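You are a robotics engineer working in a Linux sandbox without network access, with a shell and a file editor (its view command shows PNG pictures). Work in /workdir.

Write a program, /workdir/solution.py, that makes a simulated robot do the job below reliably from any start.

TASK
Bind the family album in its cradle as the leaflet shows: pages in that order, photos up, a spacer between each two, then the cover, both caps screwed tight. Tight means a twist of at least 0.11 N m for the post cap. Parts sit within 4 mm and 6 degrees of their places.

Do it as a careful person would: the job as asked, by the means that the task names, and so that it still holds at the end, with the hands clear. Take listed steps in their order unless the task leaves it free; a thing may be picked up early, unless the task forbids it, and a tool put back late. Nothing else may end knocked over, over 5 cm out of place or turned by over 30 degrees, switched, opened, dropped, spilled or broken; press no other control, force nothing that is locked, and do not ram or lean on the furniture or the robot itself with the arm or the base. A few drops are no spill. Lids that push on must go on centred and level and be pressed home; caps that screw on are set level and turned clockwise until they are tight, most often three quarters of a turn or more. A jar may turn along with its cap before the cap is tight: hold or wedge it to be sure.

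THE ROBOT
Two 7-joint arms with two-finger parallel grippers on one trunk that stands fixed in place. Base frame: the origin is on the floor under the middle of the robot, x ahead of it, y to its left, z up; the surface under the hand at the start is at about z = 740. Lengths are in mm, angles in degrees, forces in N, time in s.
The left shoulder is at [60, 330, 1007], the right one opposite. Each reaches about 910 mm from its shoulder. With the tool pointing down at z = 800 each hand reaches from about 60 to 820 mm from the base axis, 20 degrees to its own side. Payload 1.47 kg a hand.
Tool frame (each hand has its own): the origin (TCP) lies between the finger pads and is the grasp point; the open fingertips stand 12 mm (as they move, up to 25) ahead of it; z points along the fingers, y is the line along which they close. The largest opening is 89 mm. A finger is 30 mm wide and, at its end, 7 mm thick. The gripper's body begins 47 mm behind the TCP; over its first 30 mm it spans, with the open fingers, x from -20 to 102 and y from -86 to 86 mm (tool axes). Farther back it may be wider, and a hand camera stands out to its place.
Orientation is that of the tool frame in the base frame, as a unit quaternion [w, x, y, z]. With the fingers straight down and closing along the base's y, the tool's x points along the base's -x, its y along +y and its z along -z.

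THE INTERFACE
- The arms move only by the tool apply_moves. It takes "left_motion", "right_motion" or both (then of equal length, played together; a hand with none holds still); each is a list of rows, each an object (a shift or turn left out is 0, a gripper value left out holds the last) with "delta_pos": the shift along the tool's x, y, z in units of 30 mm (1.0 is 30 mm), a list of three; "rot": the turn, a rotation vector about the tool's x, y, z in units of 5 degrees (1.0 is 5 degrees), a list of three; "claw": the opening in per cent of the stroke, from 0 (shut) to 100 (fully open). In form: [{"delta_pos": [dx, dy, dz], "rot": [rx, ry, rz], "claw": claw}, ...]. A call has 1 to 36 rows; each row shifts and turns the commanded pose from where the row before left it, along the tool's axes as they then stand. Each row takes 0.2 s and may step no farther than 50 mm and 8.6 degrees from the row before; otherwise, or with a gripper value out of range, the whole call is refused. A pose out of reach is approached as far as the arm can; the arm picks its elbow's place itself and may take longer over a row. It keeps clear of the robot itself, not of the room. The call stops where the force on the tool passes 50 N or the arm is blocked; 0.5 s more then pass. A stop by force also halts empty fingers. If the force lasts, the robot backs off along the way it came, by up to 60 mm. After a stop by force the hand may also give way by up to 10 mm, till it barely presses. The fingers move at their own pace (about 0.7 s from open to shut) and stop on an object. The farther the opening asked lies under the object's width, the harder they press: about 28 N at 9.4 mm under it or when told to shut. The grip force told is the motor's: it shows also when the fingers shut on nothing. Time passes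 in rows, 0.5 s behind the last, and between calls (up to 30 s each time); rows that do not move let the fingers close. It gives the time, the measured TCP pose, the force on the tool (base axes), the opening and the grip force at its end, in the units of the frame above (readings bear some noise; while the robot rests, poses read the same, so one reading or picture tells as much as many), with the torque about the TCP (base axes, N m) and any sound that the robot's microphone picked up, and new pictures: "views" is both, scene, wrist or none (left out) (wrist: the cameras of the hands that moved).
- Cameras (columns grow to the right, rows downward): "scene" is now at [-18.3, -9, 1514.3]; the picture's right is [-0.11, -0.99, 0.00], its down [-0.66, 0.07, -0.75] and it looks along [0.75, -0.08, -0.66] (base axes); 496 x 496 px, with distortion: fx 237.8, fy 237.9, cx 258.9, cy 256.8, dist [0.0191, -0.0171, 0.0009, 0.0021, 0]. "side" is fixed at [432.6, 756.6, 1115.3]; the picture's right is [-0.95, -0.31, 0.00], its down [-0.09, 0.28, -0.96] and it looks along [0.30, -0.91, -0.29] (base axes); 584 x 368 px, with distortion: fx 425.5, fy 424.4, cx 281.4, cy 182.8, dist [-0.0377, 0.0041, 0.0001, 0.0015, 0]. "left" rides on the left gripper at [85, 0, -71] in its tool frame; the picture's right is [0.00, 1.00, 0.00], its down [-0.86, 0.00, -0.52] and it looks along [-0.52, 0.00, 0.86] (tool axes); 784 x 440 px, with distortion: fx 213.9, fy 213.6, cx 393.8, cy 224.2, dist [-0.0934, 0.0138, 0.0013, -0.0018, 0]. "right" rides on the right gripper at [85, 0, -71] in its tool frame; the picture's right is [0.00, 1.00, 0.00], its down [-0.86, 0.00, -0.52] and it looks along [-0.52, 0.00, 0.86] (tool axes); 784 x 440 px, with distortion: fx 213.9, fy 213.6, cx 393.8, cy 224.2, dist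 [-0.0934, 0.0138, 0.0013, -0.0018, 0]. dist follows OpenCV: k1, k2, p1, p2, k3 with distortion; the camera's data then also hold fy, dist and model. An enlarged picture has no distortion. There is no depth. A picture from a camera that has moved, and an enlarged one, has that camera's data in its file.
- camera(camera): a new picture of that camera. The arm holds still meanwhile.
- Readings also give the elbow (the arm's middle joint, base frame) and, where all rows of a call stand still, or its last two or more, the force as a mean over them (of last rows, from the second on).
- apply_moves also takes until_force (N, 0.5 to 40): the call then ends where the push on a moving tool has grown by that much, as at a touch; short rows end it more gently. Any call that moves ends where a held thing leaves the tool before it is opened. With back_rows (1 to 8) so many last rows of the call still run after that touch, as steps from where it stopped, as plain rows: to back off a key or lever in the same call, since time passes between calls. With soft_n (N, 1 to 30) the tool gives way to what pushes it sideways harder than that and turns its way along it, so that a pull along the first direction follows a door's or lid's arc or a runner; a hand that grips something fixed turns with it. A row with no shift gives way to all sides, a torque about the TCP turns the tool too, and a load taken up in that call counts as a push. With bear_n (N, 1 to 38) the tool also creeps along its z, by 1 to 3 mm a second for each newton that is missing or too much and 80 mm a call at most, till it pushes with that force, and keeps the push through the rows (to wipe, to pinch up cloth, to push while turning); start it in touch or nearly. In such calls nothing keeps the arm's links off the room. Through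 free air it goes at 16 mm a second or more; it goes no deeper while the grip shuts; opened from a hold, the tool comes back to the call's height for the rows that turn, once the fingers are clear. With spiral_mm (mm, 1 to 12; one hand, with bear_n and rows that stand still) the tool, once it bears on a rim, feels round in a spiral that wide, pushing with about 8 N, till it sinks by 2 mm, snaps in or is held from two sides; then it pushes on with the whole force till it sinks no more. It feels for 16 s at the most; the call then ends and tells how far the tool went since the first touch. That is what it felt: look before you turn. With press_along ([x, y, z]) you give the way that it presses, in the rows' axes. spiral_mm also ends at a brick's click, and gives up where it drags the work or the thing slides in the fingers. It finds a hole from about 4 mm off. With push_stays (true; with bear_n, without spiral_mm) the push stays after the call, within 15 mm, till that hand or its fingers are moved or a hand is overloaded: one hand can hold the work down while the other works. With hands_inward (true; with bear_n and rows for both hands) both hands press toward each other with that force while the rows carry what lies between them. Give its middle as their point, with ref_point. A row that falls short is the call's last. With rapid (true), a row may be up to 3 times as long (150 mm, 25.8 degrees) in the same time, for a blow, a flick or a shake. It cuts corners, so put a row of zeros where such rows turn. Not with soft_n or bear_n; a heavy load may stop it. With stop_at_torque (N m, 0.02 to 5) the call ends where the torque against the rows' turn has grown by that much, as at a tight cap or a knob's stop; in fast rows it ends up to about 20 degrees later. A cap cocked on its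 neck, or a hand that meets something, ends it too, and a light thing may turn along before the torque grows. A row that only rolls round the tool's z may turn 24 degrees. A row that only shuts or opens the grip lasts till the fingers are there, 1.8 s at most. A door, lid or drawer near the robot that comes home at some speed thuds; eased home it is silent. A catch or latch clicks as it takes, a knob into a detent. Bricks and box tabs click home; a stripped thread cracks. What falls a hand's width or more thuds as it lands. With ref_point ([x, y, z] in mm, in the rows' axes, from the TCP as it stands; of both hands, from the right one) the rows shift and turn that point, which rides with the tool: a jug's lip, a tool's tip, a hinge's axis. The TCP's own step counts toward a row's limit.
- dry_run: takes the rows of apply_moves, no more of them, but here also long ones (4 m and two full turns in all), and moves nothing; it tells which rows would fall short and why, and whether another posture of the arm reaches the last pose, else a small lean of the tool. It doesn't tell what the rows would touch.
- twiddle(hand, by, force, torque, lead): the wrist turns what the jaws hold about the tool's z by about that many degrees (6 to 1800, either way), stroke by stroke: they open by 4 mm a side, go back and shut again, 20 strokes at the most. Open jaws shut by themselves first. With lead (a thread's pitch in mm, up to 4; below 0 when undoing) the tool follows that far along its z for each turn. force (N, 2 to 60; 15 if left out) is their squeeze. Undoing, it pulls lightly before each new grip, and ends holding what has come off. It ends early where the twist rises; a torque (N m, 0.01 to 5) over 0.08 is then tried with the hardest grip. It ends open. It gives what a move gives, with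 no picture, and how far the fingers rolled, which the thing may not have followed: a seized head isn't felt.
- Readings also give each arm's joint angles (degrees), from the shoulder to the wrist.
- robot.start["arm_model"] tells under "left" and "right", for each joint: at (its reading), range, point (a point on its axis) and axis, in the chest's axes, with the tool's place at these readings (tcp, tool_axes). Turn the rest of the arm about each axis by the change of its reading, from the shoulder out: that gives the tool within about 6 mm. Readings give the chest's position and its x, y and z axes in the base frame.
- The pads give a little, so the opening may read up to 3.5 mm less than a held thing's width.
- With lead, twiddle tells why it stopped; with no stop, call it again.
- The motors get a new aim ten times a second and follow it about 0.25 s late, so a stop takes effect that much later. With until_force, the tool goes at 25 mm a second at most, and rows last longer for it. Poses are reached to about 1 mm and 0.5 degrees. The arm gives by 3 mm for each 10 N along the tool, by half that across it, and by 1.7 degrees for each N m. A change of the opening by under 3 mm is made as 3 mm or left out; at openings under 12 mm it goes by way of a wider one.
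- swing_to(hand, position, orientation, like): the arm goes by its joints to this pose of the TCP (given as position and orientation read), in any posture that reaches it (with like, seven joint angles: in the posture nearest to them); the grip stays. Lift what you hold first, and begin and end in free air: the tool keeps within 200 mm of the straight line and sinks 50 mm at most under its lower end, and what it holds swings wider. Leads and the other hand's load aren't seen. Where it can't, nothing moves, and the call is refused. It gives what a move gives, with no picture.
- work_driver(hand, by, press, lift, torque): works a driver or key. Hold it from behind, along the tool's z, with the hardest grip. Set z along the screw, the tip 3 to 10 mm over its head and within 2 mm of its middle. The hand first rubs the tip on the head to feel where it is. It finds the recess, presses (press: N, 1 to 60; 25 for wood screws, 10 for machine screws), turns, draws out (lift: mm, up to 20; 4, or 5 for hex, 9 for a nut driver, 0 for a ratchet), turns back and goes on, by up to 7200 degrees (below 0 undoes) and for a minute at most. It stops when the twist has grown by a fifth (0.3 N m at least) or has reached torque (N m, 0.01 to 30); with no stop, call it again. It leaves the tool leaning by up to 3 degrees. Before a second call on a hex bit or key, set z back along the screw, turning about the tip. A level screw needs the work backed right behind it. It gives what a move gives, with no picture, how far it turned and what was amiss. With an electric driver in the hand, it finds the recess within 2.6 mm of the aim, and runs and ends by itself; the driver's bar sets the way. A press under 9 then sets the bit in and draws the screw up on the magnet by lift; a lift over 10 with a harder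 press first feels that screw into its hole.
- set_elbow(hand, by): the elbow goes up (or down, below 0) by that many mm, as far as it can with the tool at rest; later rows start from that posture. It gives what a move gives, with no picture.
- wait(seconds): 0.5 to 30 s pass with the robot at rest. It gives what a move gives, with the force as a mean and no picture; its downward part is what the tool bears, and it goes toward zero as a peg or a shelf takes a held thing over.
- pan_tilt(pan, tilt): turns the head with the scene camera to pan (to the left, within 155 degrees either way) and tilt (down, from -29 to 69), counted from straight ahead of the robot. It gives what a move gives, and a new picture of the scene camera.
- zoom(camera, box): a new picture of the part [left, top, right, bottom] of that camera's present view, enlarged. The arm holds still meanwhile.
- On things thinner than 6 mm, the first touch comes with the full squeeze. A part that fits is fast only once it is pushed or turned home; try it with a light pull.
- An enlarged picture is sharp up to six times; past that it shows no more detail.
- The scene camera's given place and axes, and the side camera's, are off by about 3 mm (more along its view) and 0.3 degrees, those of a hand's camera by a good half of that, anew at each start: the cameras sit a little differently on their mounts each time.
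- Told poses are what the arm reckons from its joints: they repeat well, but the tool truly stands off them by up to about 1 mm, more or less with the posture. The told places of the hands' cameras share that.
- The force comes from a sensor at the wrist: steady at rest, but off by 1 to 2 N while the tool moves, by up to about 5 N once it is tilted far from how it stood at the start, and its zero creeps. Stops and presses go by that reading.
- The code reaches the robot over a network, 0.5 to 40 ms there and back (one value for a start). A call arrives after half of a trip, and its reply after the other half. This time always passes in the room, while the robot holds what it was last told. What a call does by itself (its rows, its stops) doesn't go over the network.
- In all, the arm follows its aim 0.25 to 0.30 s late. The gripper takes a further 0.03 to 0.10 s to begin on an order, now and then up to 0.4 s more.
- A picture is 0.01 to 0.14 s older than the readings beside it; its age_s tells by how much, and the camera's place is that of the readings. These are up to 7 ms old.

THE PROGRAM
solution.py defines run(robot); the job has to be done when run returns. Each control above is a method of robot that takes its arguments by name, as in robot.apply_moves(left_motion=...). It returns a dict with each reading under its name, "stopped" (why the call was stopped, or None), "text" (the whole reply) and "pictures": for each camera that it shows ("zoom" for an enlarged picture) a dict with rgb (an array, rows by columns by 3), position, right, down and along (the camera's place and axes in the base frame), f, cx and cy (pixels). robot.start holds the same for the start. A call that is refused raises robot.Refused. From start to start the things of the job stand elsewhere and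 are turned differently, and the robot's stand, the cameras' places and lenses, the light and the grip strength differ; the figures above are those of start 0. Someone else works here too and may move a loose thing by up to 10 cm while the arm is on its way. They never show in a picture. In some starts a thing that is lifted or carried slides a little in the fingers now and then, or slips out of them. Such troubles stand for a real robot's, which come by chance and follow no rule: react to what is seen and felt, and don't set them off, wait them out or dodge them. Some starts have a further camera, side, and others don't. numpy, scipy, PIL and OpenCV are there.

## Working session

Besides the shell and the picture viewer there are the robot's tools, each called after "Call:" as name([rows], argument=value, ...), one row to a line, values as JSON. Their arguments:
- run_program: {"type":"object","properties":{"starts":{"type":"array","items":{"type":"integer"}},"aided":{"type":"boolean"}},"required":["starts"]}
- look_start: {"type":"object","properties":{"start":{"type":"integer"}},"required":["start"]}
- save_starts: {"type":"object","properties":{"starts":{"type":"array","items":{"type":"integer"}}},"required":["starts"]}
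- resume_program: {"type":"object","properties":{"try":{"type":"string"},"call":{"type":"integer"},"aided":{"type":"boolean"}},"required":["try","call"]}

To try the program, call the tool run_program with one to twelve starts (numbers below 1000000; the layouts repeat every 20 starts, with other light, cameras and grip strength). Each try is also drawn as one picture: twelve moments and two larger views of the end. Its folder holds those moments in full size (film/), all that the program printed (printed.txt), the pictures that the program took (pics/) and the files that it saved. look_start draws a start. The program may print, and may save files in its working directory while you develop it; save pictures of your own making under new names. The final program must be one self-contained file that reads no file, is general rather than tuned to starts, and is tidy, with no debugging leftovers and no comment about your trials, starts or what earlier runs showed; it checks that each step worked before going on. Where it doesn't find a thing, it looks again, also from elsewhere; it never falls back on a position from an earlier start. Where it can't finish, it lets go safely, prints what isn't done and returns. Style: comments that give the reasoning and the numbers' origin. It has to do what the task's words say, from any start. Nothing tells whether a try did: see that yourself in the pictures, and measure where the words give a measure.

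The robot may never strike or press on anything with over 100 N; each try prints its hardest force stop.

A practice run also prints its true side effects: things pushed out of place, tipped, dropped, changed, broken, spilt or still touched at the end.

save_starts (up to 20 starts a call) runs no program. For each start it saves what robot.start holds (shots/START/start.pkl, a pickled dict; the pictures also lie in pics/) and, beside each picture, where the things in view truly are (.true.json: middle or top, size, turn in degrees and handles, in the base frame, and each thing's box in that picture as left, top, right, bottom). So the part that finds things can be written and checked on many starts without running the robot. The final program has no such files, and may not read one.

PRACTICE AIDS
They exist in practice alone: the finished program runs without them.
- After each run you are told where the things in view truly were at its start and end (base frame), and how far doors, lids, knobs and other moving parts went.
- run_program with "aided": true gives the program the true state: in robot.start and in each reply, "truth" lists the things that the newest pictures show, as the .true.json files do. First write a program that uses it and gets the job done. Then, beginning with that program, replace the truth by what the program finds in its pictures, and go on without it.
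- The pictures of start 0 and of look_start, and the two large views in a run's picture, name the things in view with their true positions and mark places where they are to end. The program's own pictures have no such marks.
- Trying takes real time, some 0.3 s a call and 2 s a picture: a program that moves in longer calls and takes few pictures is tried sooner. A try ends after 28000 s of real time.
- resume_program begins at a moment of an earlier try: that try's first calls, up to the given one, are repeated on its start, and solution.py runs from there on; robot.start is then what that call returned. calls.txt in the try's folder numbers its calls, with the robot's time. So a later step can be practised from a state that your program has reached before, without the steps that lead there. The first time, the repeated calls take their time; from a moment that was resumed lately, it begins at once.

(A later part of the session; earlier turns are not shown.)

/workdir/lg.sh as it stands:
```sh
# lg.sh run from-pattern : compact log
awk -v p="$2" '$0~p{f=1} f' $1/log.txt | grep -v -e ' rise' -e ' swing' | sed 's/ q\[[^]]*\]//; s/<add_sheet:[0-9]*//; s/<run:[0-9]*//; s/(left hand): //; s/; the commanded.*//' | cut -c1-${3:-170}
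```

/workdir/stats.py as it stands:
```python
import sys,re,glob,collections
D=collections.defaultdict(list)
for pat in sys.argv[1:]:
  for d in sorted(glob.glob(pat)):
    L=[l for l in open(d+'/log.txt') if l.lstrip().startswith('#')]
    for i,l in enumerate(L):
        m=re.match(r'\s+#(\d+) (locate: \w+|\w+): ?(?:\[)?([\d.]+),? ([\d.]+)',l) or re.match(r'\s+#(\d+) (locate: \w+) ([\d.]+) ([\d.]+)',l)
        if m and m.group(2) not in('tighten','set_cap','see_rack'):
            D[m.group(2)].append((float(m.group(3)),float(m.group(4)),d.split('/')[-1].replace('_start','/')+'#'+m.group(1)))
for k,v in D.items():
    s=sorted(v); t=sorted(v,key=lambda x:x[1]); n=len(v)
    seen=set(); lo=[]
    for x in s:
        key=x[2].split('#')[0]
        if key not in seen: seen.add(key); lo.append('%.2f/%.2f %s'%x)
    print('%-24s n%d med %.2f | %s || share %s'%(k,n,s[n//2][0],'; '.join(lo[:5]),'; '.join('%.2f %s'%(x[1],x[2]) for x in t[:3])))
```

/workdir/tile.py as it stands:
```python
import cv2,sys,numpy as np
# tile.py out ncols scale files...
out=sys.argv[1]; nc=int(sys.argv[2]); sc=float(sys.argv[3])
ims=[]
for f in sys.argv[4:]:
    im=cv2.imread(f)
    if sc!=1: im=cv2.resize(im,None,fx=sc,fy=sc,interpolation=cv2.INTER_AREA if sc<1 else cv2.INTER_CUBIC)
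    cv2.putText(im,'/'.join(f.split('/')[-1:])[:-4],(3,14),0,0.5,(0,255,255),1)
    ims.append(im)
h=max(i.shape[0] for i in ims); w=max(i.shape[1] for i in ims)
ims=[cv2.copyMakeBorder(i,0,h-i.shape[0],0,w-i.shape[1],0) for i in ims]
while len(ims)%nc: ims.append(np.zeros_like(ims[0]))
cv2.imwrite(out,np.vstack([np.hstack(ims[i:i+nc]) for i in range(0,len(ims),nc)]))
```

View /workdir/runs/045_start200/film.png

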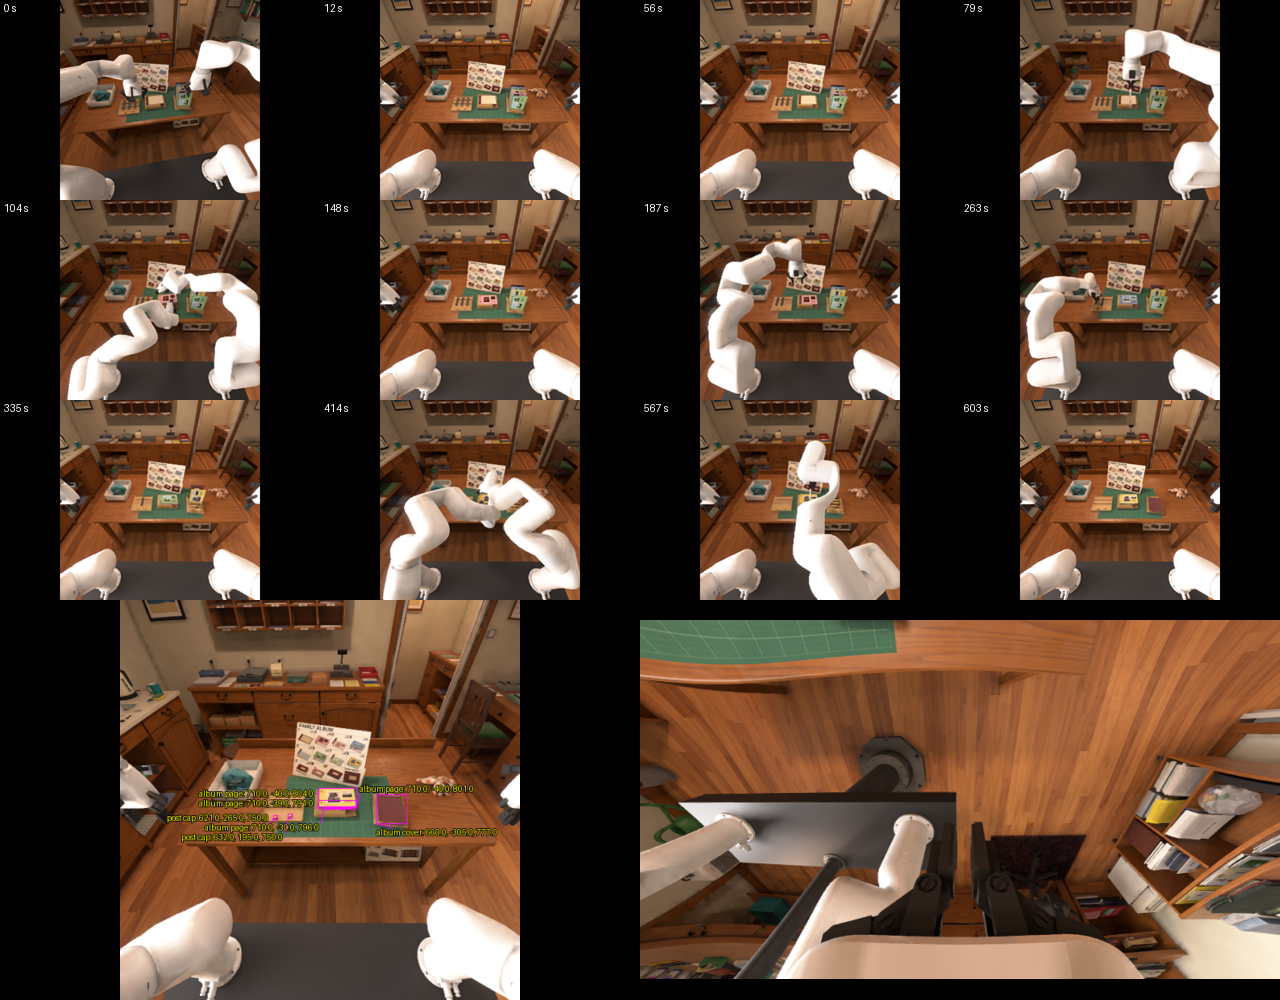

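```bash
cd /workdir && sh lg.sh runs/045_start201 'square_up' 190 | grep -v -e see_caps -e find_parts -e "clear:" -e put_back | head -120
```

```text
284 t418 r view_album:898<square_up:1123 p[528.2, -33.5, 913.6] F[0.6, -1.1, 0.3] T[0.11, 0.07, 0.13] w88.9 g0   
   #63 locate: see_album 0.57 0.96 p[558.58 -37.81 808.  ] r[  0.    0.  -88.7] moved p[ 0.21 -0.24  0.  ] r[0.  0.  0.2]
   #63 locate: square_up 0.82 1.00 p[558.38  49.56 790.  ] r[0.  0.  0.2] moved p[ 1.76 -5.64  0.  ] r[ 0.   0.  -1.1]
   #63 square_up: p[-1.58 -9.39 25.  ] r[0.  0.  1.1]
286 t421 r nudge:1114<square_up:1133 p[559.1, -152.4, 858.0] F[0.1, -0.2, -0.1] T[0.03, 0.02, 0.0] w69.4 g0   
287 t423 r nudge:1115<square_up:1133 p[559.0, -152.1, 812.9] F[-0.2, -0.7, 0.0] T[0.11, -0.02, 0.01] w69.4 g0   
288 t426 r nudge:1117<square_up:1133 p[559.0, -134.3, 812.9] F[0.2, -2.2, -0.3] T[0.1, 0.06, 0.02] w69.4 g0   
289 t427 r nudge:1118<square_up:1133 p[559.4, -152.2, 858.2] F[-0.1, -0.2, -0.3] T[0.03, -0.01, 0.01] w69.4 g0   
291 t431 r view_album:898<square_up:1123 p[527.6, -34.3, 913.4] F[-0.2, -0.6, -0.1] T[0.06, -0.06, 0.05] w88.9 g0   
   #64 locate: see_album 0.57 0.96 p[559.19 -29.07 808.  ] r[  0.    0.  -89.6] moved p[-8.73  0.81  0.  ] r[ 0.   0.  -0.9]
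   #64 locate: square_up 0.89 1.00 p[558.15  50.23 790.  ] r[0.  0.  0.4] moved p[ -0.44 -13.69   0.  ] r[ 0.  0. -0.]
   #64 square_up: p[ 0.44 -1.31 25.  ] r[0. 0. 0.]
298 t439 l find_upright_cap:1328<take_cap:1377 p[429.4, 211.8, 851.5] F[-0.9, 0.9, 0.0] T[-0.17, -0.1, -0.09] w88.5 g0   
   #66 find_upright_cap: 0.78 0.50 0.01 p[463.34 201.02 756.  ] r[0. 0. 0.] p[462.04 204.02 756.  ] r[  0.   0. -60.]
300 t441 l take_cap:1388<add_cap:1454 p[460.8, 201.2, 811.9] F[0.0, 0.5, 0.1] T[-0.09, 0.0, 0.0] w31.6 g0   
   #67 locate: see_cap_face 0.87 0.94 p[463.47 200.7  756.  ] r[0. 0. 0.] moved p[ 0.13 -0.31  0.  ] r[0. 0. 0.]
302 t442 l pick:1200<take_cap:1391 p[470.7, 199.6, 785.3] F[0.1, 0.8, -0.1] T[-0.12, 0.01, 0.01] w31.6 g0   
303 t443 l pick:1201<take_cap:1391 p[470.6, 200.3, 771.5] F[0.3, 0.6, 0.2] T[-0.09, 0.04, 0.01] w31.6 g0   
   #67 pick: 8.50
304 t444 l pick:1207<take_cap:1391 p[470.5, 200.3, 771.4] F[0.3, 0.6, 0.1] T[-0.1, 0.03, 0.0] w19.9 g28   
305 t445 l carry:263<pick:1210 p[470.4, 200.2, 797.5] F[-0.1, 0.6, -0.1] T[-0.11, -0.01, 0.0] w19.9 g28   
307 t448 l carry:263<set_cap:1420 p[561.2, 69.2, 867.0] F[0.2, 0.8, 0.1] T[-0.12, 0.02, 0.0] w19.9 g28   
   #68 find_posts: 0.83 0.95 p[560.78  47.82 815.  ] r[0.  0.  0.4]
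   #69 locate: see_held_cap 0.84 1.00 p[554.16  72.67 851.99] r[  0.   -0.1 -27.5] moved p[ 0.  -0.1  0.4] r[0. 0. 0.]
310 t450 l set_cap:1423<add_cap:1455 p[610.0, 49.8, 852.9] F[0.2, 0.6, -0.1] T[-0.1, 0.01, 0.0] w19.9 g28   
311 t452 l touch:1415<set_cap:1424 p[610.5, 49.3, 843.8] F[0.2, 0.6, 0.1] T[-0.1, 0.01, 0.0] w19.9 g28   
312 t453 l touch:1416<set_cap:1424 p[610.8, 49.5, 841.8] F[-0.1, 0.7, 0.6] T[-0.1, 0.03, 0.0] w19.9 g28  stopped in row 3 the force on the tool changed by as much as was asked
   #70 locate: see_held_cap 0.47 0.84 p[603.66  52.78 826.54] r[  0.   -0.1 -27.5] moved p[ 0.   -0.22 -0.25] r[0. 0. 0.]
   #70 set_cap: 0.54
314 t454 l touch:1415<set_cap:1432 p[607.1, 44.9, 843.9] F[0.1, 0.7, -0.3] T[-0.11, 0.0, 0.0] w19.9 g27   
315 t456 l touch:1416<set_cap:1432 p[606.9, 45.0, 837.3] F[0.5, 0.7, 0.5] T[-0.11, 0.04, 0.0] w19.9 g28  stopped in row 6 the force on the tool changed by as much as was asked
   #71 locate: see_held_cap 0.38 0.53 p[599.47  47.79 819.31] r[  0.    0.  -27.5] moved p[ 0.   -0.55 -2.74] r[0. 0. 0.]
   #71 attempt: TROUBLE the far cap it has slid in the fingers
   #72 locate: see_album 0.58 0.92 p[560.18 -28.95 808.  ] r[  0.    0.  -89.5] moved p[-1.23 -1.17  0.  ] r[0. 0. 0.]
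332 t483 l find_upright_cap:1328<take_cap:1377 p[431.8, 208.9, 851.0] F[-0.9, 1.1, 0.0] T[-0.2, -0.11, -0.1] w88.9 g0   
   #74 find_upright_cap: 0.79 0.50 0.01 p[463.66 200.59 756.  ] r[0. 0. 0.] p[464.76 198.79 756.  ] r[  0.   0. -60.]
334 t485 l take_cap:1388<add_cap:1454 p[462.1, 200.1, 811.8] F[0.2, 0.8, 0.1] T[-0.12, 0.02, 0.0] w31.6 g0   
   #75 locate: see_cap_face 0.87 0.91 p[463.65 200.34 756.  ] r[0. 0. 0.] moved p[-0.01 -0.25  0.  ] r[0. 0. 0.]
336 t487 l pick:1200<take_cap:1391 p[471.5, 199.7, 786.6] F[0.3, 0.8, 0.1] T[-0.13, 0.04, 0.0] w31.6 g0   
337 t488 l pick:1201<take_cap:1391 p[471.1, 200.2, 772.2] F[0.3, 0.6, 0.3] T[-0.1, 0.04, 0.0] w31.6 g0   
   #75 pick: 7.86
338 t489 l pick:1207<take_cap:1391 p[471.1, 200.2, 772.3] F[0.3, 0.8, 0.7] T[-0.09, 0.04, 0.0] w19.9 g28   
339 t490 l carry:263<pick:1210 p[471.0, 200.3, 797.3] F[0.3, 0.5, -0.4] T[-0.08, 0.03, 0.0] w19.9 g28   
341 t493 l carry:263<set_cap:1420 p[563.0, 69.5, 867.1] F[0.1, 1.0, -0.3] T[-0.16, 0.0, 0.0] w19.9 g28   
   #76 find_posts: 0.83 1.00 p[560.71  48.19 815.  ] r[0.  0.  0.5]
   #77 locate: see_held_cap 0.81 1.00 p[555.51  72.75 850.99] r[  0.1  -0.2 -27.3] moved p[-0.   -0.16  0.22] r[0. 0. 0.]
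344 t494 l set_cap:1423<add_cap:1455 p[611.1, 50.3, 854.2] F[0.4, 0.6, 0.1] T[-0.11, 0.04, 0.0] w19.9 g28   
345 t495 l touch:1415<set_cap:1424 p[611.3, 50.2, 845.5] F[0.1, 0.7, -0.2] T[-0.11, 0.0, 0.0] w19.9 g28   
346 t496 l touch:1416<set_cap:1424 p[610.6, 50.5, 842.5] F[0.6, 0.3, 0.4] T[-0.07, 0.03, 0.0] w19.9 g28  stopped in row 3 the force on the tool changed by as much as was asked
   #78 locate: see_held_cap 0.41 0.78 p[603.13  53.76 826.49] r[ -0.   -0.2 -27.3] moved p[0.   0.05 0.1 ] r[0. 0. 0.]
   #78 set_cap: 0.49
348 t497 l touch:1415<set_cap:1432 p[608.5, 45.3, 845.3] F[0.4, 0.7, -0.2] T[-0.11, 0.04, 0.0] w19.9 g28   
349 t499 l touch:1416<set_cap:1432 p[608.3, 45.2, 838.0] F[0.3, 0.7, 0.4] T[-0.1, 0.01, 0.01] w19.9 g28  stopped in row 5 the force on the tool changed by as much as was asked
   #79 locate: see_held_cap 0.38 0.59 p[600.48  48.07 820.82] r[ -0.2   0.2 -27.8] moved p[ 0.   -0.52 -1.24] r[0. 0. 0.]
   #79 attempt: TROUBLE the far cap it has slid in the fingers
   #80 locate: see_album 0.62 0.83 p[562.54 -26.02 808.  ] r[  0.    0.  -88.4] moved p[-3.78  1.25  0.  ] r[0.  0.  1.1]
366 t526 l find_upright_cap:1328<take_cap:1377 p[430.3, 208.8, 851.5] F[-0.6, 1.4, -0.2] T[-0.22, -0.07, -0.11] w88.9 g0   
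   #82 find_upright_cap: 0.80 0.50 0.01 p[462.17 200.6  756.  ] r[0. 0. 0.] p[460.97 203.1  756.  ] r[  0.   0. -70.]
368 t528 l take_cap:1388<add_cap:1454 p[460.3, 201.1, 811.8] F[0.4, 0.6, -0.1] T[-0.1, 0.04, 0.0] w31.6 g0   
   #83 locate: see_cap_face 0.87 0.84 p[462.29 200.14 756.  ] r[0. 0. 0.] moved p[ 0.12 -0.46  0.  ] r[0. 0. 0.]
370 t529 l pick:1200<take_cap:1391 p[469.3, 200.0, 785.7] F[0.1, 0.7, 0.1] T[-0.11, 0.01, 0.0] w31.6 g0   
371 t530 l pick:1201<take_cap:1391 p[469.3, 200.1, 772.2] F[0.6, 0.6, 0.0] T[-0.08, 0.07, 0.0] w31.6 g0   
   #83 pick: 7.80
372 t531 l pick:1207<take_cap:1391 p[469.1, 199.9, 771.8] F[0.4, 0.6, 0.1] T[-0.08, 0.05, 0.01] w19.9 g28   
373 t532 l carry:263<pick:1210 p[468.9, 200.3, 796.9] F[0.2, 0.6, -0.1] T[-0.1, 0.03, 0.0] w19.9 g28   
375 t535 l carry:263<set_cap:1420 p[563.6, 74.0, 866.5] F[0.6, 1.1, -0.1] T[-0.16, 0.06, 0.0] w19.9 g27   
   #84 find_posts: 0.74 0.74 p[559.52  49.16 815.  ] r[0.  0.  1.6]
   #85 locate: see_held_cap 0.79 1.00 p[556.27  76.36 851.83] r[  0.    0.1 -26.8] moved p[ 0.   -0.89  1.11] r[0. 0. 0.]
378 t536 l set_cap:1423<add_cap:1455 p[609.0, 52.2, 852.8] F[0.3, 0.3, 0.0] T[-0.07, 0.04, 0.0] w19.9 g28   
379 t537 l touch:1415<set_cap:1424 p[609.8, 53.0, 846.8] F[-1.3, 1.9, 5.1] T[-0.09, 0.1, -0.01] w19.9 g28   
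380 t538 l touch:1416<set_cap:1424 p[609.8, 52.9, 846.9] F[0.1, 0.9, 0.9] T[-0.13, 0.03, 0.0] w19.9 g28  stopped in row 3 the force on the tool changed by as much as was asked
   #86 locate: see_held_cap 0.48 1.00 p[602.88  56.03 831.73] r[  0.1   0.  -26.9] moved p[ 0.    0.82 -0.49] r[0. 0. 0.]
   #86 set_cap: 5.73
   #86 attempt: TROUBLE the far cap its post was felt +6 mm off the right height
390 t555 r view_album:898<push_off_fence:1138 p[529.8, -25.7, 943.7] F[-0.1, -0.6, 0.2] T[0.06, -0.04, 0.05] w88.9 g0   
   #87 locate: see_album 0.55 0.90 p[563.3  -26.43 808.  ] r[  0.   0. -89.] moved p[-2.34  1.7   0.  ] r[ 0.   0.  -0.5]
394 t562 l push_off_fence:1141<add_cap:1453 p[529.7, 69.1, 970.6] F[-0.8, 1.4, -0.2] T[-0.24, -0.1, -0.1] w28.1 g0   
395 t564 l nudge:1114<push_off_fence:1142 p[657.8, 13.8, 862.5] F[0.2, 0.6, 0.1] T[-0.1, 0.01, -0.01] w69.8 g0   
396 t567 l nudge:1115<push_off_fence:1142 p[657.7, 13.3, 816.2] F[0.2, 0.7, 0.2] T[-0.11, 0.01, 0.0] w69.8 g0   
397 t570 l nudge:1117<push_off_fence:1142 p[640.2, 12.7, 816.5] F[1.0, 0.4, 0.0] T[-0.08, 0.01, 0.01] w70.6 g0   
398 t571 l nudge:1118<push_off_fence:1142 p[658.0, 12.7, 862.0] F[0.1, 0.9, 0.2] T[-0.13, 0.01, 0.0] w69.8 g0   
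   #88 locate: see_album 0.58 0.88 p[559.95 -29.63 808.  ] r[  0.    0.  -88.5] moved p[ 3.14 -3.41  0.  ] r[0.  0.  0.4]
409 t591 l find_upright_cap:1328<take_cap:1377 p[430.0, 208.3, 851.6] F[-1.3, 1.0, -0.3] T[-0.19, -0.17, -0.09] w88.9 g0   
   #90 find_upright_cap: 0.82 0.50 0.01 p[462.85 200.27 756.  ] r[0. 0. 0.] p[463.95 198.77 756.  ] r[  0.   0. -45.]
411 t593 l take_cap:1388<add_cap:1454 p[460.6, 200.4, 811.8] F[0.3, 0.8, 0.1] T[-0.13, 0.04, -0.01] w31.6 g0   
   #91 locate: see_cap_face 0.86 0.84 p[462.46 200.15 756.  ] r[0. 0. 0.] moved p[-0.39 -0.11  0.  ] r[0. 0. 0.]
413 t594 l pick:1200<take_cap:1391 p[470.4, 200.0, 786.1] F[0.6, 0.9, 0.4] T[-0.14, 0.07, 0.0] w31.6 g0   
414 t595 l pick:1201<take_cap:1391 p[469.8, 199.4, 772.3] F[0.1, 0.9, 0.3] T[-0.15, 0.01, -0.01] w31.6 g0   
   #91 pick: 7.70
415 t596 l pick:1207<take_cap:1391 p[469.8, 199.4, 772.2] F[0.1, 1.0, 0.4] T[-0.15, 0.01, 0.0] w19.9 g28   
416 t597 l carry:263<pick:1210 p[469.6, 199.7, 796.4] F[0.0, 0.9, -0.4] T[-0.14, 0.0, -0.01] w19.9 g28   
418 t600 l carry:263<set_cap:1420 p[560.6, 68.2, 866.8] F[0.2, 0.7, -0.1] T[-0.1, 0.02, -0.01] w19.9 g28   
   #92 find_posts: 0.82 1.00 p[558.22  48.21 815.  ] r[0.  0.  1.5]
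   #93 locate: see_held_cap 0.82 1.00 p[553.38  72.06 851.21] r[  0.2  -0.  -27.3] moved p[-0.   -0.11  0.61] r[0. 0. 0.]
421 t601 l set_cap:1423<add_cap:1455 p[608.4, 51.2, 853.6] F[0.1, 0.9, -0.2] T[-0.15, 0.0, -0.01] w19.9 g28   
422 t602 l touch:1415<set_cap:1424 p[608.8, 50.2, 846.6] F[0.3, 1.9, 2.6] T[-0.11, 0.02, -0.02] w19.9 g28   
423 t603 l touch:1416<set_cap:1424 p[608.6, 50.0, 846.6] F[0.3, 0.8, 0.9] T[-0.12, 0.03, -0.01] w19.9 g28  stopped in row 3 the force on the tool changed by as much as was asked
   #94 locate: see_held_cap 0.48 0.97 p[601.25  53.59 830.49] r[  0.1  -0.  -27.3] moved p[ 0.   -0.27 -0.52] r[0. 0. 0.]
   #94 set_cap: 4.49
   #94 attempt: TROUBLE the far cap its post was felt +4 mm off the right height
433 t621 r view_album:898<push_off_fence:1138 p[527.8, -26.1, 953.4] F[0.5, -0.2, 0.2] T[0.01, 0.05, 0.05] w88.9 g0   
   #95 locate: see_album 0.57 0.96 p[560.02 -29.71 808.  ] r[  0.    0.  -88.5] moved p[-0.06 -0.22  0.  ] r[ 0.  0. -0.]
437 t628 l push_off_fence:1141<add_cap:1453 p[526.7, 66.6, 970.9] F[-1.0, 1.7, -0.5] T[-0.29, -0.16, -0.11] w28.1 g0   
438 t630 l nudge:1114<push_off_fence:1142 p[654.4, 10.8, 862.3] F[0.4, 1.1, 1.1] T[-0.18, 0.03, -0.01] w69.4 g0   
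439 t633 l nudge:1115<push_off_fence:1142 p[654.0, 11.1, 816.0] F[0.2, 0.7, 0.2] T[-0.12, 0.03, -0.01] w69.4 g0   
440 t635 l nudge:1117<push_off_fence:1142 p[639.2, 10.8, 816.9] F[0.1, 0.8, 0.2] T[-0.13, 0.01, -0.01] w69.4 g0  stopped in row 9 the force on the tool changed by as much as was asked
441 t636 l nudge:1118<push_off_fence:1142 p[654.4, 10.3, 860.3] F[0.0, 0.9, 0.0] T[-0.14, 0.0, 0.0] w69.4 g0   
   #96 locate: see_album 0.54 0.98 p[559.35 -30.01 808.  ] r[  0.    0.  -88.3] moved p[ 0.28 -0.68  0.  ] r[0.  0.  0.2]
452 t656 l find_upright_cap:1328<take_cap:1377 p[429.5, 209.0, 852.2] F[-0.9, 1.5, -0.1] T[-0.25, -0.11, -0.13] w88.9 g0   
   #98 find_upright_cap: 0.86 0.49 0.01 p[461.79 200.76 756.  ] r[0. 0. 0.] p[462.89 198.96 756.  ] r[  0.   0. -60.]
454 t658 l take_cap:1388<add_cap:1454 p[459.8, 200.8, 811.9] F[-0.3, 0.9, 0.2] T[-0.15, -0.06, -0.01] w31.6 g0   
   #99 locate: see_cap_face 0.83 0.91 p[462.16 200.65 756.  ] r[0. 0. 0.] moved p[ 0.37 -0.11  0.  ] r[0. 0. 0.]
456 t659 l pick:1200<take_cap:1391 p[469.8, 200.0, 786.0] F[0.2, 0.8, 0.1] T[-0.13, 0.0, -0.01] w31.6 g0   
457 t660 l pick:1201<take_cap:1391 p[469.4, 200.4, 771.9] F[0.0, 0.8, 0.1] T[-0.14, -0.02, -0.01] w31.6 g0   
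   #99 pick: 8.10
458 t661 l pick:1207<take_cap:1391 p[469.4, 200.4, 771.9] F[0.0, 1.0, 0.1] T[-0.15, 0.0, 0.0] w19.9 g28   
459 t662 l carry:263<pick:1210 p[469.2, 200.0, 796.8] F[0.0, 1.0, -0.3] T[-0.16, -0.01, -0.01] w19.9 g28   
461 t664 l carry:263<set_cap:1420 p[560.9, 68.9, 866.3] F[-0.1, 0.6, 0.0] T[-0.11, -0.03, -0.01] w19.9 g28   
   #100 find_posts: 0.82 0.95 p[556.81  47.91 815.  ] r[0.  0.  1.7]
   #101 locate: see_held_cap 0.80 1.00 p[553.44  72.16 850.74] r[  0.1   0.1 -27.5] moved p[ 0.   -0.3   0.32] r[0. 0. 0.]
```

```bash
cd /workdir && grep -A6 -m2 "TROUBLE" runs/045_start201/log.txt | cut -c1-200; grep TROUBLE runs/037_start201/log.txt | head -3; python tile.py v/a.jpg 4 1 runs/045_start201/069*.jpg runs/045_start201/070*.jpg runs/045_start201/071*.jpg runs/045_start201/079*.jpg; python stats.py 'runs/045*' 'runs/037*' | cut -c1-250
```

```text
   #71 attempt: TROUBLE the far cap it has slid in the fingers
317 t457 l rise:281<put_back:269 p[607.3, 43.3, 868.2] q[-3, 41, 42, 86, -30, 64, 17] F[-0.1, -0.2, 0.6] T[-0.04, 0.01, 0.0] w19.9 g27   
318 t460 l put_back:270<clear:777 p[469.9, 200.3, 797.0] q[-29, 14, 46, 136, -18, 35, 26] F[0.1, 0.4, -0.1] T[-0.07, 0.02, 0.0] w19.9 g28   
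319 t462 l put_back:271<clear:777 p[470.8, 200.3, 772.5] q[-26, 18, 42, 136, -24, 32, 30] F[0.1, 0.7, 0.0] T[-0.11, -0.01, 0.01] w19.9 g28   
320 t463 l clear:780<attempt:766 p[470.9, 200.2, 771.5] q[-26, 19, 42, 136, -24, 32, 30] F[0.1, 0.9, 0.2] T[-0.14, 0.0, 0.01] w28.1 g0   
321 t464 l clear:781<attempt:766 p[470.8, 200.6, 842.1] q[-32, 6, 50, 135, -7, 42, 18] F[0.0, 0.8, 0.0] T[-0.11, 0.0, 0.0] w28.1 g0   
322 t466 l rise:281<park:816 p[471.1, 200.1, 1060.0] q[-34, -14, 45, 112, 10, 79, 4] F[0.4, 1.0, -0.1] T[-0.15, 0.05, 0.0] w28.1 g0   
--
   #79 attempt: TROUBLE the far cap it has slid in the fingers
351 t500 l rise:281<put_back:269 p[608.3, 43.5, 869.2] q[-5, 43, 45, 85, -32, 65, 18] F[-0.7, -0.5, 0.5] T[0.0, -0.09, -0.01] w20.3 g28   
352 t503 l put_back:270<clear:777 p[469.5, 199.1, 796.9] q[-32, 15, 49, 136, -20, 36, 28] F[0.0, 0.6, -0.2] T[-0.11, 0.01, 0.0] w20.3 g28   
353 t505 l put_back:271<clear:777 p[469.9, 199.8, 773.3] q[-29, 19, 45, 136, -26, 33, 32] F[0.5, 0.4, 0.5] T[-0.11, 0.06, 0.01] w20.3 g28  stopped in row 1 (left hand): the force on the tool changed b
354 t506 l clear:780<attempt:766 p[469.8, 199.9, 773.3] q[-29, 19, 45, 136, -26, 33, 32] F[0.5, 0.7, 0.1] T[-0.11, 0.07, 0.0] w28.1 g0   
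355 t508 l clear:781<attempt:766 p[469.9, 199.5, 843.8] q[-37, 6, 54, 135, -8, 42, 19] F[0.4, 1.1, -0.1] T[-0.16, 0.06, 0.0] w28.1 g0   
356 t510 l rise:281<park:816 p[469.6, 199.6, 1060.0] q[-38, -16, 48, 112, 12, 79, 4] F[0.5, 0.8, 0.4] T[-0.11, 0.07, 0.0] w28.1 g0   
   #70 attempt: TROUBLE the far cap it has slid in the fingers
   #77 attempt: TROUBLE the far cap its post is not where it was seen
   #85 attempt: TROUBLE the far cap its post is not where it was seen
see_leaflet              n24 med 0.85 | 0.69/1.00 045/217#2; 0.74/1.00 037/206#2; 0.74/1.00 045/206#2; 0.78/0.96 045/203#2; 0.78/1.00 037/203#2 || share 0.86 045/200#2; 0.89 045/219#2; 0.89 037/207#2
locate: see_album        n103 med 0.69 | 0.53/0.92 037/201#86; 0.54/0.92 045/217#65; 0.54/0.98 045/201#96; 0.54/0.98 045/212#79; 0.56/0.94 045/203#61 || share 0.83 045/201#80; 0.85 037/201#71; 0.88 045/201#88
locate: calibrate        n144 med 0.90 | 0.67/1.00 037/210#6; 0.74/1.00 037/209#8; 0.78/0.92 045/213#6; 0.78/1.00 037/202#7; 0.79/0.92 037/204#10 || share 0.92 045/213#6; 0.92 037/204#10; 0.92 037/211#6
draw_sheet               n139 med 0.71 | 0.18/0.58 045/219#80; 0.24/0.39 037/203#70; 0.40/0.97 045/201#57; 0.42/0.97 045/212#56; 0.45/0.64 045/216#14 || share 0.33 037/203#61; 0.33 037/203#76; 0.39 037/203#67
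locate: pass_sheet       n125 med 0.66 | 0.23/0.71 045/200#67; 0.29/0.85 037/200#58; 0.30/0.94 037/203#50; 0.35/0.98 037/201#57; 0.39/0.94 045/201#58 || share 0.71 045/200#67; 0.77 045/212#14; 0.77 037/202#57
find_posts               n222 med 0.74 | 0.40/0.79 045/213#57; 0.40/0.95 045/201#59; 0.42/0.89 045/214#61; 0.44/0.92 037/204#58; 0.44/1.00 045/212#58 || share 0.74 045/201#84; 0.79 045/213#57; 0.84 037/209#57
locate: see_holes        n238 med 0.80 | 0.18/0.21 037/201#16; 0.40/0.96 045/203#58; 0.43/1.00 037/209#58; 0.45/0.95 037/203#53; 0.45/0.96 045/217#62 || share 0.21 037/201#16; 0.91 037/207#30; 0.93 045/200#37
locate: check_stack      n175 med 0.75 | 0.37/0.96 037/203#54; 0.48/1.00 045/212#61; 0.49/0.98 045/217#64; 0.50/1.00 037/209#60; 0.55/0.98 045/203#60 || share 0.93 037/204#31; 0.93 037/211#31; 0.95 045/201#25
see_spacers              n426 med 0.53 | 0.36/0.50 045/200#25; 0.38/0.91 037/200#45; 0.39/0.59 037/208#45; 0.39/0.91 037/211#45; 0.40/0.64 037/205#43 || share 0.45 045/200#25; 0.50 045/200#25; 0.55 045/213#43
locate: find_parts       n123 med 0.77 | 0.57/0.69 037/201#87; 0.57/0.75 045/201#73; 0.64/0.94 037/210#20; 0.66/1.00 037/200#19; 0.67/0.97 045/200#26 || share 0.50 037/202#31; 0.53 045/213#31; 0.53 037/202#19
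locate: take_spacer      n70 med 0.73 | 0.68/1.00 037/200#46; 0.68/1.00 037/203#34; 0.69/1.00 045/212#33; 0.70/0.97 037/209#32; 0.70/0.99 045/203#32 || share 0.97 037/209#32; 0.99 045/201#20; 0.99 045/201#33
locate: see_held_spacer  n161 med 0.67 | 0.53/0.99 037/203#58; 0.54/0.97 037/211#37; 0.57/0.97 045/203#23; 0.60/0.93 045/213#46; 0.60/0.97 045/215#37 || share 0.90 037/207#22; 0.91 037/208#37; 0.91 037/208#49
lay_sheet                n31 med 0.05 | 0.01/0.01 037/204#30; 0.01/0.02 045/219#17; 0.01/0.03 037/211#17; 0.01/0.04 045/217#18; 0.01/0.05 037/205#17 || share 0.00 045/203#53; 0.00 045/206#29; 0.00 045/206#54
locate: square_up        n55 med 0.82 | 0.71/1.00 045/203#61; 0.72/1.00 037/202#65; 0.74/1.00 037/207#62; 0.75/1.00 037/209#61; 0.76/1.00 045/213#61 || share 1.00 045/201#63; 1.00 045/201#64; 1.00 045/203#61
see_caps                 n260 med 0.20 | 0.09/0.28 045/218#74; 0.12/0.50 037/211#65; 0.12/0.59 037/207#71; 0.12/0.59 045/214#71; 0.12/0.66 037/209#71 || share 0.22 037/210#100; 0.28 045/218#74; 0.41 037/204#71
find_upright_cap         n53 med 0.82 | 0.35/0.67 037/210#84; 0.72/0.46 045/212#66; 0.76/0.49 037/208#73; 0.78/0.39 037/209#72; 0.78/0.47 045/214#73 || share 0.39 037/209#72; 0.41 037/209#65; 0.41 037/209#77
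locate: see_cap_face     n49 med 0.88 | 0.77/0.94 045/212#74; 0.83/0.88 037/201#118; 0.83/0.91 045/201#99; 0.84/0.81 037/208#74; 0.84/0.97 037/205#67 || share 0.78 045/201#109; 0.78 037/201#82; 0.81 045/201#116
locate: see_held_cap     n136 med 0.91 | 0.35/0.69 045/201#105; 0.36/0.56 037/201#70; 0.53/0.97 037/207#75; 0.82/1.00 045/212#78; 0.83/1.00 037/209#82 || share 0.53 045/201#71; 0.53 045/201#126; 0.56 037/201#70
calibrate                n8 med 560.79 | 558.15/111.55 037/211#10; 558.58/110.57 037/203#10; 558.78/110.65 045/203#10; 658.68/110.16 037/207#7 || share 109.90 037/203#7; 110.16 045/203#7; 110.16 037/207#7
```

View /workdir/v/a.jpg

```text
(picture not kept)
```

```bash
cd /workdir && sh lg.sh runs/045_start216 'draw_sheet' 200 | grep -v -e "clear:" | head -50; ls runs/045_start216/*.jpg | head -20
```

```text
36 t58 r draw_sheet:993 p[460.2, -377.8, 1008.4] F[-0.3, 0.1, 0.2] T[-0.02, -0.05, -0.02] w17.6 g0   
   #13 draw_sheet: 0.78 1.00 [ 483.48 -334.89  929.76] 4.94 [0.01 0.27 0.32 0.28 0.13]
38 t60 r draw_sheet:1009 p[494.4, -357.6, 965.7] F[-0.3, 0.1, 0.5] T[0.0, -0.06, 0.0] w17.6 g0   
39 t61 r draw_sheet:1010 p[492.5, -358.7, 932.4] F[-0.3, 0.0, 0.2] T[0.0, -0.05, 0.0] w17.6 g0   
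40 t62 r draw_sheet:1012 p[485.3, -361.3, 932.6] F[0.1, 0.2, -0.3] T[-0.02, 0.02, 0.0] w7.0 g0   
41 t63 r draw_sheet:1013 p[485.0, -361.3, 932.4] F[-0.2, 0.0, 0.0] T[0.01, -0.03, 0.01] w1.9 g24   
42 t65 r carry:263<draw_sheet:1020 p[487.4, -360.3, 977.1] F[-0.5, 0.0, -0.6] T[0.01, -0.07, 0.0] w1.9 g24   
43 t67 r carry:263<draw_sheet:1021 p[492.5, -358.1, 1147.6] F[-0.4, -0.1, -0.6] T[0.01, -0.07, 0.0] w1.9 g24   
44 t68 r carry:263<draw_sheet:1022 p[465.2, -292.9, 1146.2] F[-0.5, 0.0, -0.1] T[0.01, -0.08, -0.01] w0.0 g22  stopped in row 3 (right hand): the held thing left the tool
   #13 attempt: TROUBLE page 1 the right hand did not get to [ 495.  -40. 1127.]: stopped in row 3 (right hand): the held thing left the tool
50 t78 r draw_sheet:993 p[460.7, -371.0, 1010.1] F[-0.6, 0.1, 0.5] T[-0.01, -0.09, -0.02] w17.9 g0   
   #14 draw_sheet: 0.45 0.64 [ 505.7  -317.01  929.55] 9.21 [0.   0.25 0.35 0.32 0.22]
52 t80 r draw_sheet:1009 p[520.1, -338.0, 965.6] F[-0.7, 0.0, 0.2] T[0.01, -0.11, 0.0] w17.9 g0   
53 t82 r draw_sheet:1010 p[518.6, -338.6, 955.2] F[-0.3, 0.0, 1.7] T[-0.02, -0.07, -0.01] w17.9 g0  stopped in row 1 (right hand): the force on the tool changed by as much as was asked
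   #14 attempt: TROUBLE page 1 the fingers met something beside it
59 t92 r draw_sheet:993 p[483.6, -353.1, 1012.5] F[-0.4, 0.1, 0.3] T[-0.01, -0.04, 0.0] w17.9 g0   
   #15 draw_sheet: 0.62 0.78 [ 511.27 -319.39  928.58] 10.82 [0.   0.25 0.35 0.32 0.22]
61 t94 r draw_sheet:1009 p[526.1, -339.8, 965.6] F[-0.3, 0.0, 0.1] T[0.0, -0.05, 0.0] w17.9 g0   
62 t95 r draw_sheet:1010 p[525.0, -341.0, 954.7] F[-0.5, -0.2, 1.2] T[-0.03, -0.07, 0.0] w17.9 g0  stopped in row 1 (right hand): the force on the tool changed by as much as was asked
   #15 attempt: TROUBLE page 1 the fingers met something beside it
68 t105 r draw_sheet:993 p[489.5, -355.7, 1013.4] F[-0.3, 0.0, 0.3] T[0.0, -0.05, 0.01] w17.9 g0   
   #16 draw_sheet: 0.60 0.69 [ 512.01 -319.09  929.74] 11.58 [0.   0.25 0.36 0.32 0.23]
70 t107 r draw_sheet:1009 p[526.9, -340.3, 965.2] F[-0.6, 0.1, 0.2] T[-0.01, -0.09, 0.01] w17.9 g0   
71 t109 r draw_sheet:1010 p[520.8, -342.1, 931.9] F[0.0, 0.2, 0.2] T[0.0, -0.01, 0.01] w17.9 g0   
72 t111 r draw_sheet:1012 p[495.4, -352.5, 936.0] F[2.2, 1.2, 1.4] T[0.04, -0.07, -0.02] w8.3 g2   
73 t116 r draw_sheet:1013 p[495.7, -353.2, 937.2] F[2.0, 1.0, 3.3] T[0.04, -0.08, -0.01] w7.7 g28   
   #16 attempt: TROUBLE page 1 it is not in the right hand
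79 t127 r draw_sheet:993 p[489.3, -355.0, 1014.2] F[-0.4, 0.1, 0.4] T[-0.01, -0.06, 0.0] w18.2 g0   
   #17 draw_sheet: 0.62 0.72 [ 511.   -319.66  930.18] 12.26 [0.   0.25 0.35 0.32 0.22]
81 t129 r draw_sheet:1009 p[526.7, -340.4, 965.7] F[-0.2, 0.1, 0.0] T[0.0, -0.04, 0.0] w18.2 g0   
82 t131 r draw_sheet:1010 p[519.6, -342.8, 932.2] F[-0.3, 0.1, 0.3] T[0.0, -0.06, 0.01] w18.2 g0   
83 t133 r draw_sheet:1012 p[492.6, -354.1, 936.0] F[2.4, 1.2, 0.4] T[-0.01, -0.1, -0.03] w9.3 g2   
84 t138 r draw_sheet:1013 p[492.1, -354.5, 937.7] F[1.3, 0.8, 3.5] T[-0.02, -0.07, -0.16] w7.7 g28   
   #17 attempt: TROUBLE page 1 it is not in the right hand
90 t149 r draw_sheet:993 p[489.0, -355.4, 1014.2] F[-0.4, 0.3, 0.7] T[-0.05, -0.06, -0.01] w18.2 g0   
   #18 draw_sheet: 0.58 0.81 [ 507.25 -322.11  929.98] 14.69 [0.   0.25 0.35 0.32 0.21]
92 t151 r draw_sheet:1009 p[523.9, -342.0, 965.7] F[-0.3, 0.1, 0.3] T[-0.01, -0.05, 0.0] w18.2 g0   
93 t153 r draw_sheet:1010 p[515.5, -345.1, 931.6] F[-0.1, 0.0, 0.0] T[0.01, -0.03, 0.01] w18.2 g0   
94 t155 r draw_sheet:1012 p[481.1, -359.7, 937.7] F[1.0, 0.5, 0.0] T[0.03, -0.07, -0.02] w9.3 g0   
95 t161 r draw_sheet:1013 p[481.4, -359.7, 938.3] F[1.3, 0.6, 2.6] T[0.0, -0.1, -0.19] w6.7 g28   
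   #18 attempt: TROUBLE page 1 it is not in the right hand
101 t171 r draw_sheet:993 p[485.2, -357.8, 1015.9] F[-0.3, 0.0, 0.7] T[0.01, -0.06, 0.0] w17.6 g0   
   #19 draw_sheet: 0.62 0.78 [ 497.08 -326.19  930.1 ] 15.34 [0.   0.25 0.35 0.32 0.23]
103 t173 r draw_sheet:1009 p[514.0, -345.8, 964.8] F[0.0, 0.0, 0.2] T[0.0, -0.02, 0.01] w17.6 g0   
104 t175 r draw_sheet:1010 p[505.3, -349.3, 931.5] F[-0.1, -0.1, 0.2] T[0.03, -0.03, 0.01] w17.6 g0   
105 t176 r draw_sheet:1012 p[468.5, -363.8, 938.4] F[1.5, 0.4, 0.5] T[0.04, -0.03, -0.01] w8.0 g0   
106 t182 r draw_sheet:1013 p[468.8, -363.7, 939.6] F[1.8, 0.3, 3.5] T[0.07, -0.05, 0.02] w6.7 g28   
   #19 attempt: TROUBLE page 1 it is not in the right hand
112 t192 r draw_sheet:993 p[475.2, -360.8, 1015.9] F[0.0, -0.1, -0.2] T[0.01, -0.01, 0.01] w17.6 g0   
   #20 draw_sheet: 0.58 0.75 [ 484.91 -331.21  929.74] 15.76 [0.   0.25 0.36 0.32 0.23]
runs/045_start216/001_overviews.jpg
runs/045_start216/002_see_leaflet.jpg
runs/045_start216/003_overviews.jpg
runs/045_start216/004_overviews.jpg
runs/045_start216/005_calibrate.jpg
runs/045_start216/006_calibrate.jpg
runs/045_start216/007_calibrate.jpg
runs/045_start216/008_calibrate.jpg
runs/045_start216/009_calibrate.jpg
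runs/045_start216/010_calibrate.jpg
runs/045_start216/011_overviews.jpg
runs/045_start216/012_see_rack.jpg
runs/045_start216/013_draw_sheet.jpg
runs/045_start216/014_draw_sheet.jpg
runs/045_start216/015_draw_sheet.jpg
runs/045_start216/016_draw_sheet.jpg
runs/045_start216/017_draw_sheet.jpg
runs/045_start216/018_draw_sheet.jpg
runs/045_start216/019_draw_sheet.jpg
runs/045_start216/020_draw_sheet.jpg
```

View /workdir/runs/045_start216/film.png

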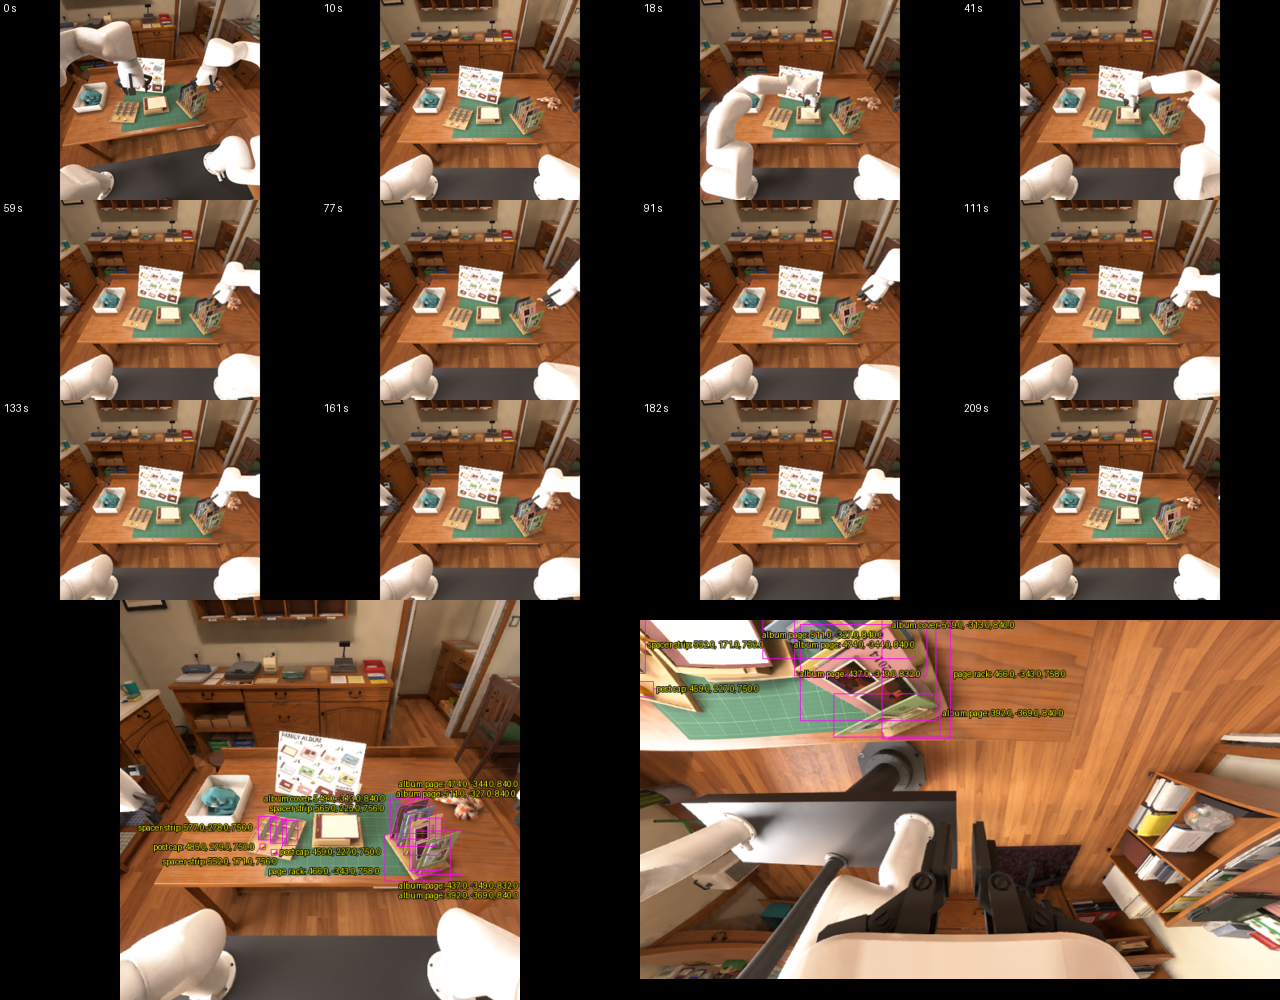

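```bash
cd /workdir && grep -H "held thing left" runs/0*/log.txt | grep -v TROUBLE | sed 's/ q\[.*stopped/ stopped/; s/(.* hand).*//; s/runs\///; s/\/log.txt//' | cut -c1-150; ls runs | grep -c .
```

```text
019_start0:87 t127 l add_spacer:972<run:1060 p[709.6, 46.2, 848.0] stopped in row 1 
020_start0:260 t370 l swing:202<park:679 p[597.7, 177.3, 1050.6] stopped 
025_start1:261 t364 r draw_sheet:797<add_sheet:884 p[610.5, -351.3, 968.4] stopped in row 1 
025_start8:103 t151 r draw_sheet:796<add_sheet:884 p[676.6, -274.5, 968.4] stopped in row 4 
029_start7:218 t319 r carry:249<draw_sheet:964 p[649.4, -210.7, 975.7] stopped in row 5 
032_start13:40 t66 r carry:249<draw_sheet:979 p[630.1, -226.1, 975.0] stopped in row 5 
032_start13:228 t344 r carry:249<draw_sheet:979 p[672.2, -225.5, 977.1] stopped in row 5 
032_start13:406 t576 l rise:267<pick:1159 p[669.0, 317.6, 806.9] stopped in row 1 
032_start13:428 t605 l rise:267<pick:1159 p[667.9, 315.4, 875.2] stopped in row 2 
032_start18:216 t308 r carry:249<draw_sheet:979 p[551.4, -251.5, 976.6] stopped in row 5 
032_start18:314 t449 l rise:267<pick:1159 p[479.8, 293.5, 875.6] stopped in row 2 
035_start1:61 t91 l pick:1170<tumble:1322 p[500.2, 277.5, 779.8] stopped in row 1 
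035_start1:83 t122 l pick:1170<tumble:1322 p[495.5, 266.1, 780.3] stopped in row 1 
036_start101:42 t66 r carry:249<draw_sheet:996 p[493.8, -341.3, 980.2] stopped in row 5 
036_start19:44 t72 r carry:249<draw_sheet:998 p[446.5, -208.1, 1147.3] stopped in row 8 
037_start203:160 t228 r carry:249<draw_sheet:996 p[447.1, -180.1, 977.4] stopped in row 5 
037_start210:254 t364 r carry:249<draw_sheet:996 p[610.7, -231.4, 975.4] stopped in row 5 
037_start210:325 t463 l carry:249<set_cap:1382 p[541.8, 201.8, 868.5] stopped in row 5 
045_start214:310 t453 l rise:281<pick:1211 p[531.9, 304.3, 800.8] stopped in row 1 
045_start216:44 t68 r carry:263<draw_sheet:1022 p[465.2, -292.9, 1146.2] stopped in row 3 
045_start219:218 t322 r carry:263<draw_sheet:1022 p[452.6, -186.4, 1146.7] stopped in row 10 
106
```

```bash
cd /workdir && ls runs/045_start219/*.jpg | tail -32 | head -10; python tile.py v/a.jpg 3 1 runs/045_start216/014*.jpg runs/045_start216/016*.jpg runs/045_start219/05[0-3]*.jpg
```

```text
runs/045_start219/049_draw_sheet.jpg
runs/045_start219/050_draw_sheet.jpg
runs/045_start219/051_overviews.jpg
runs/045_start219/052_see_rack.jpg
runs/045_start219/053_overviews.jpg
runs/045_start219/054_see_rack.jpg
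runs/045_start219/055_draw_sheet.jpg
runs/045_start219/056_overviews.jpg
runs/045_start219/057_see_rack.jpg
runs/045_start219/058_overviews.jpg
```

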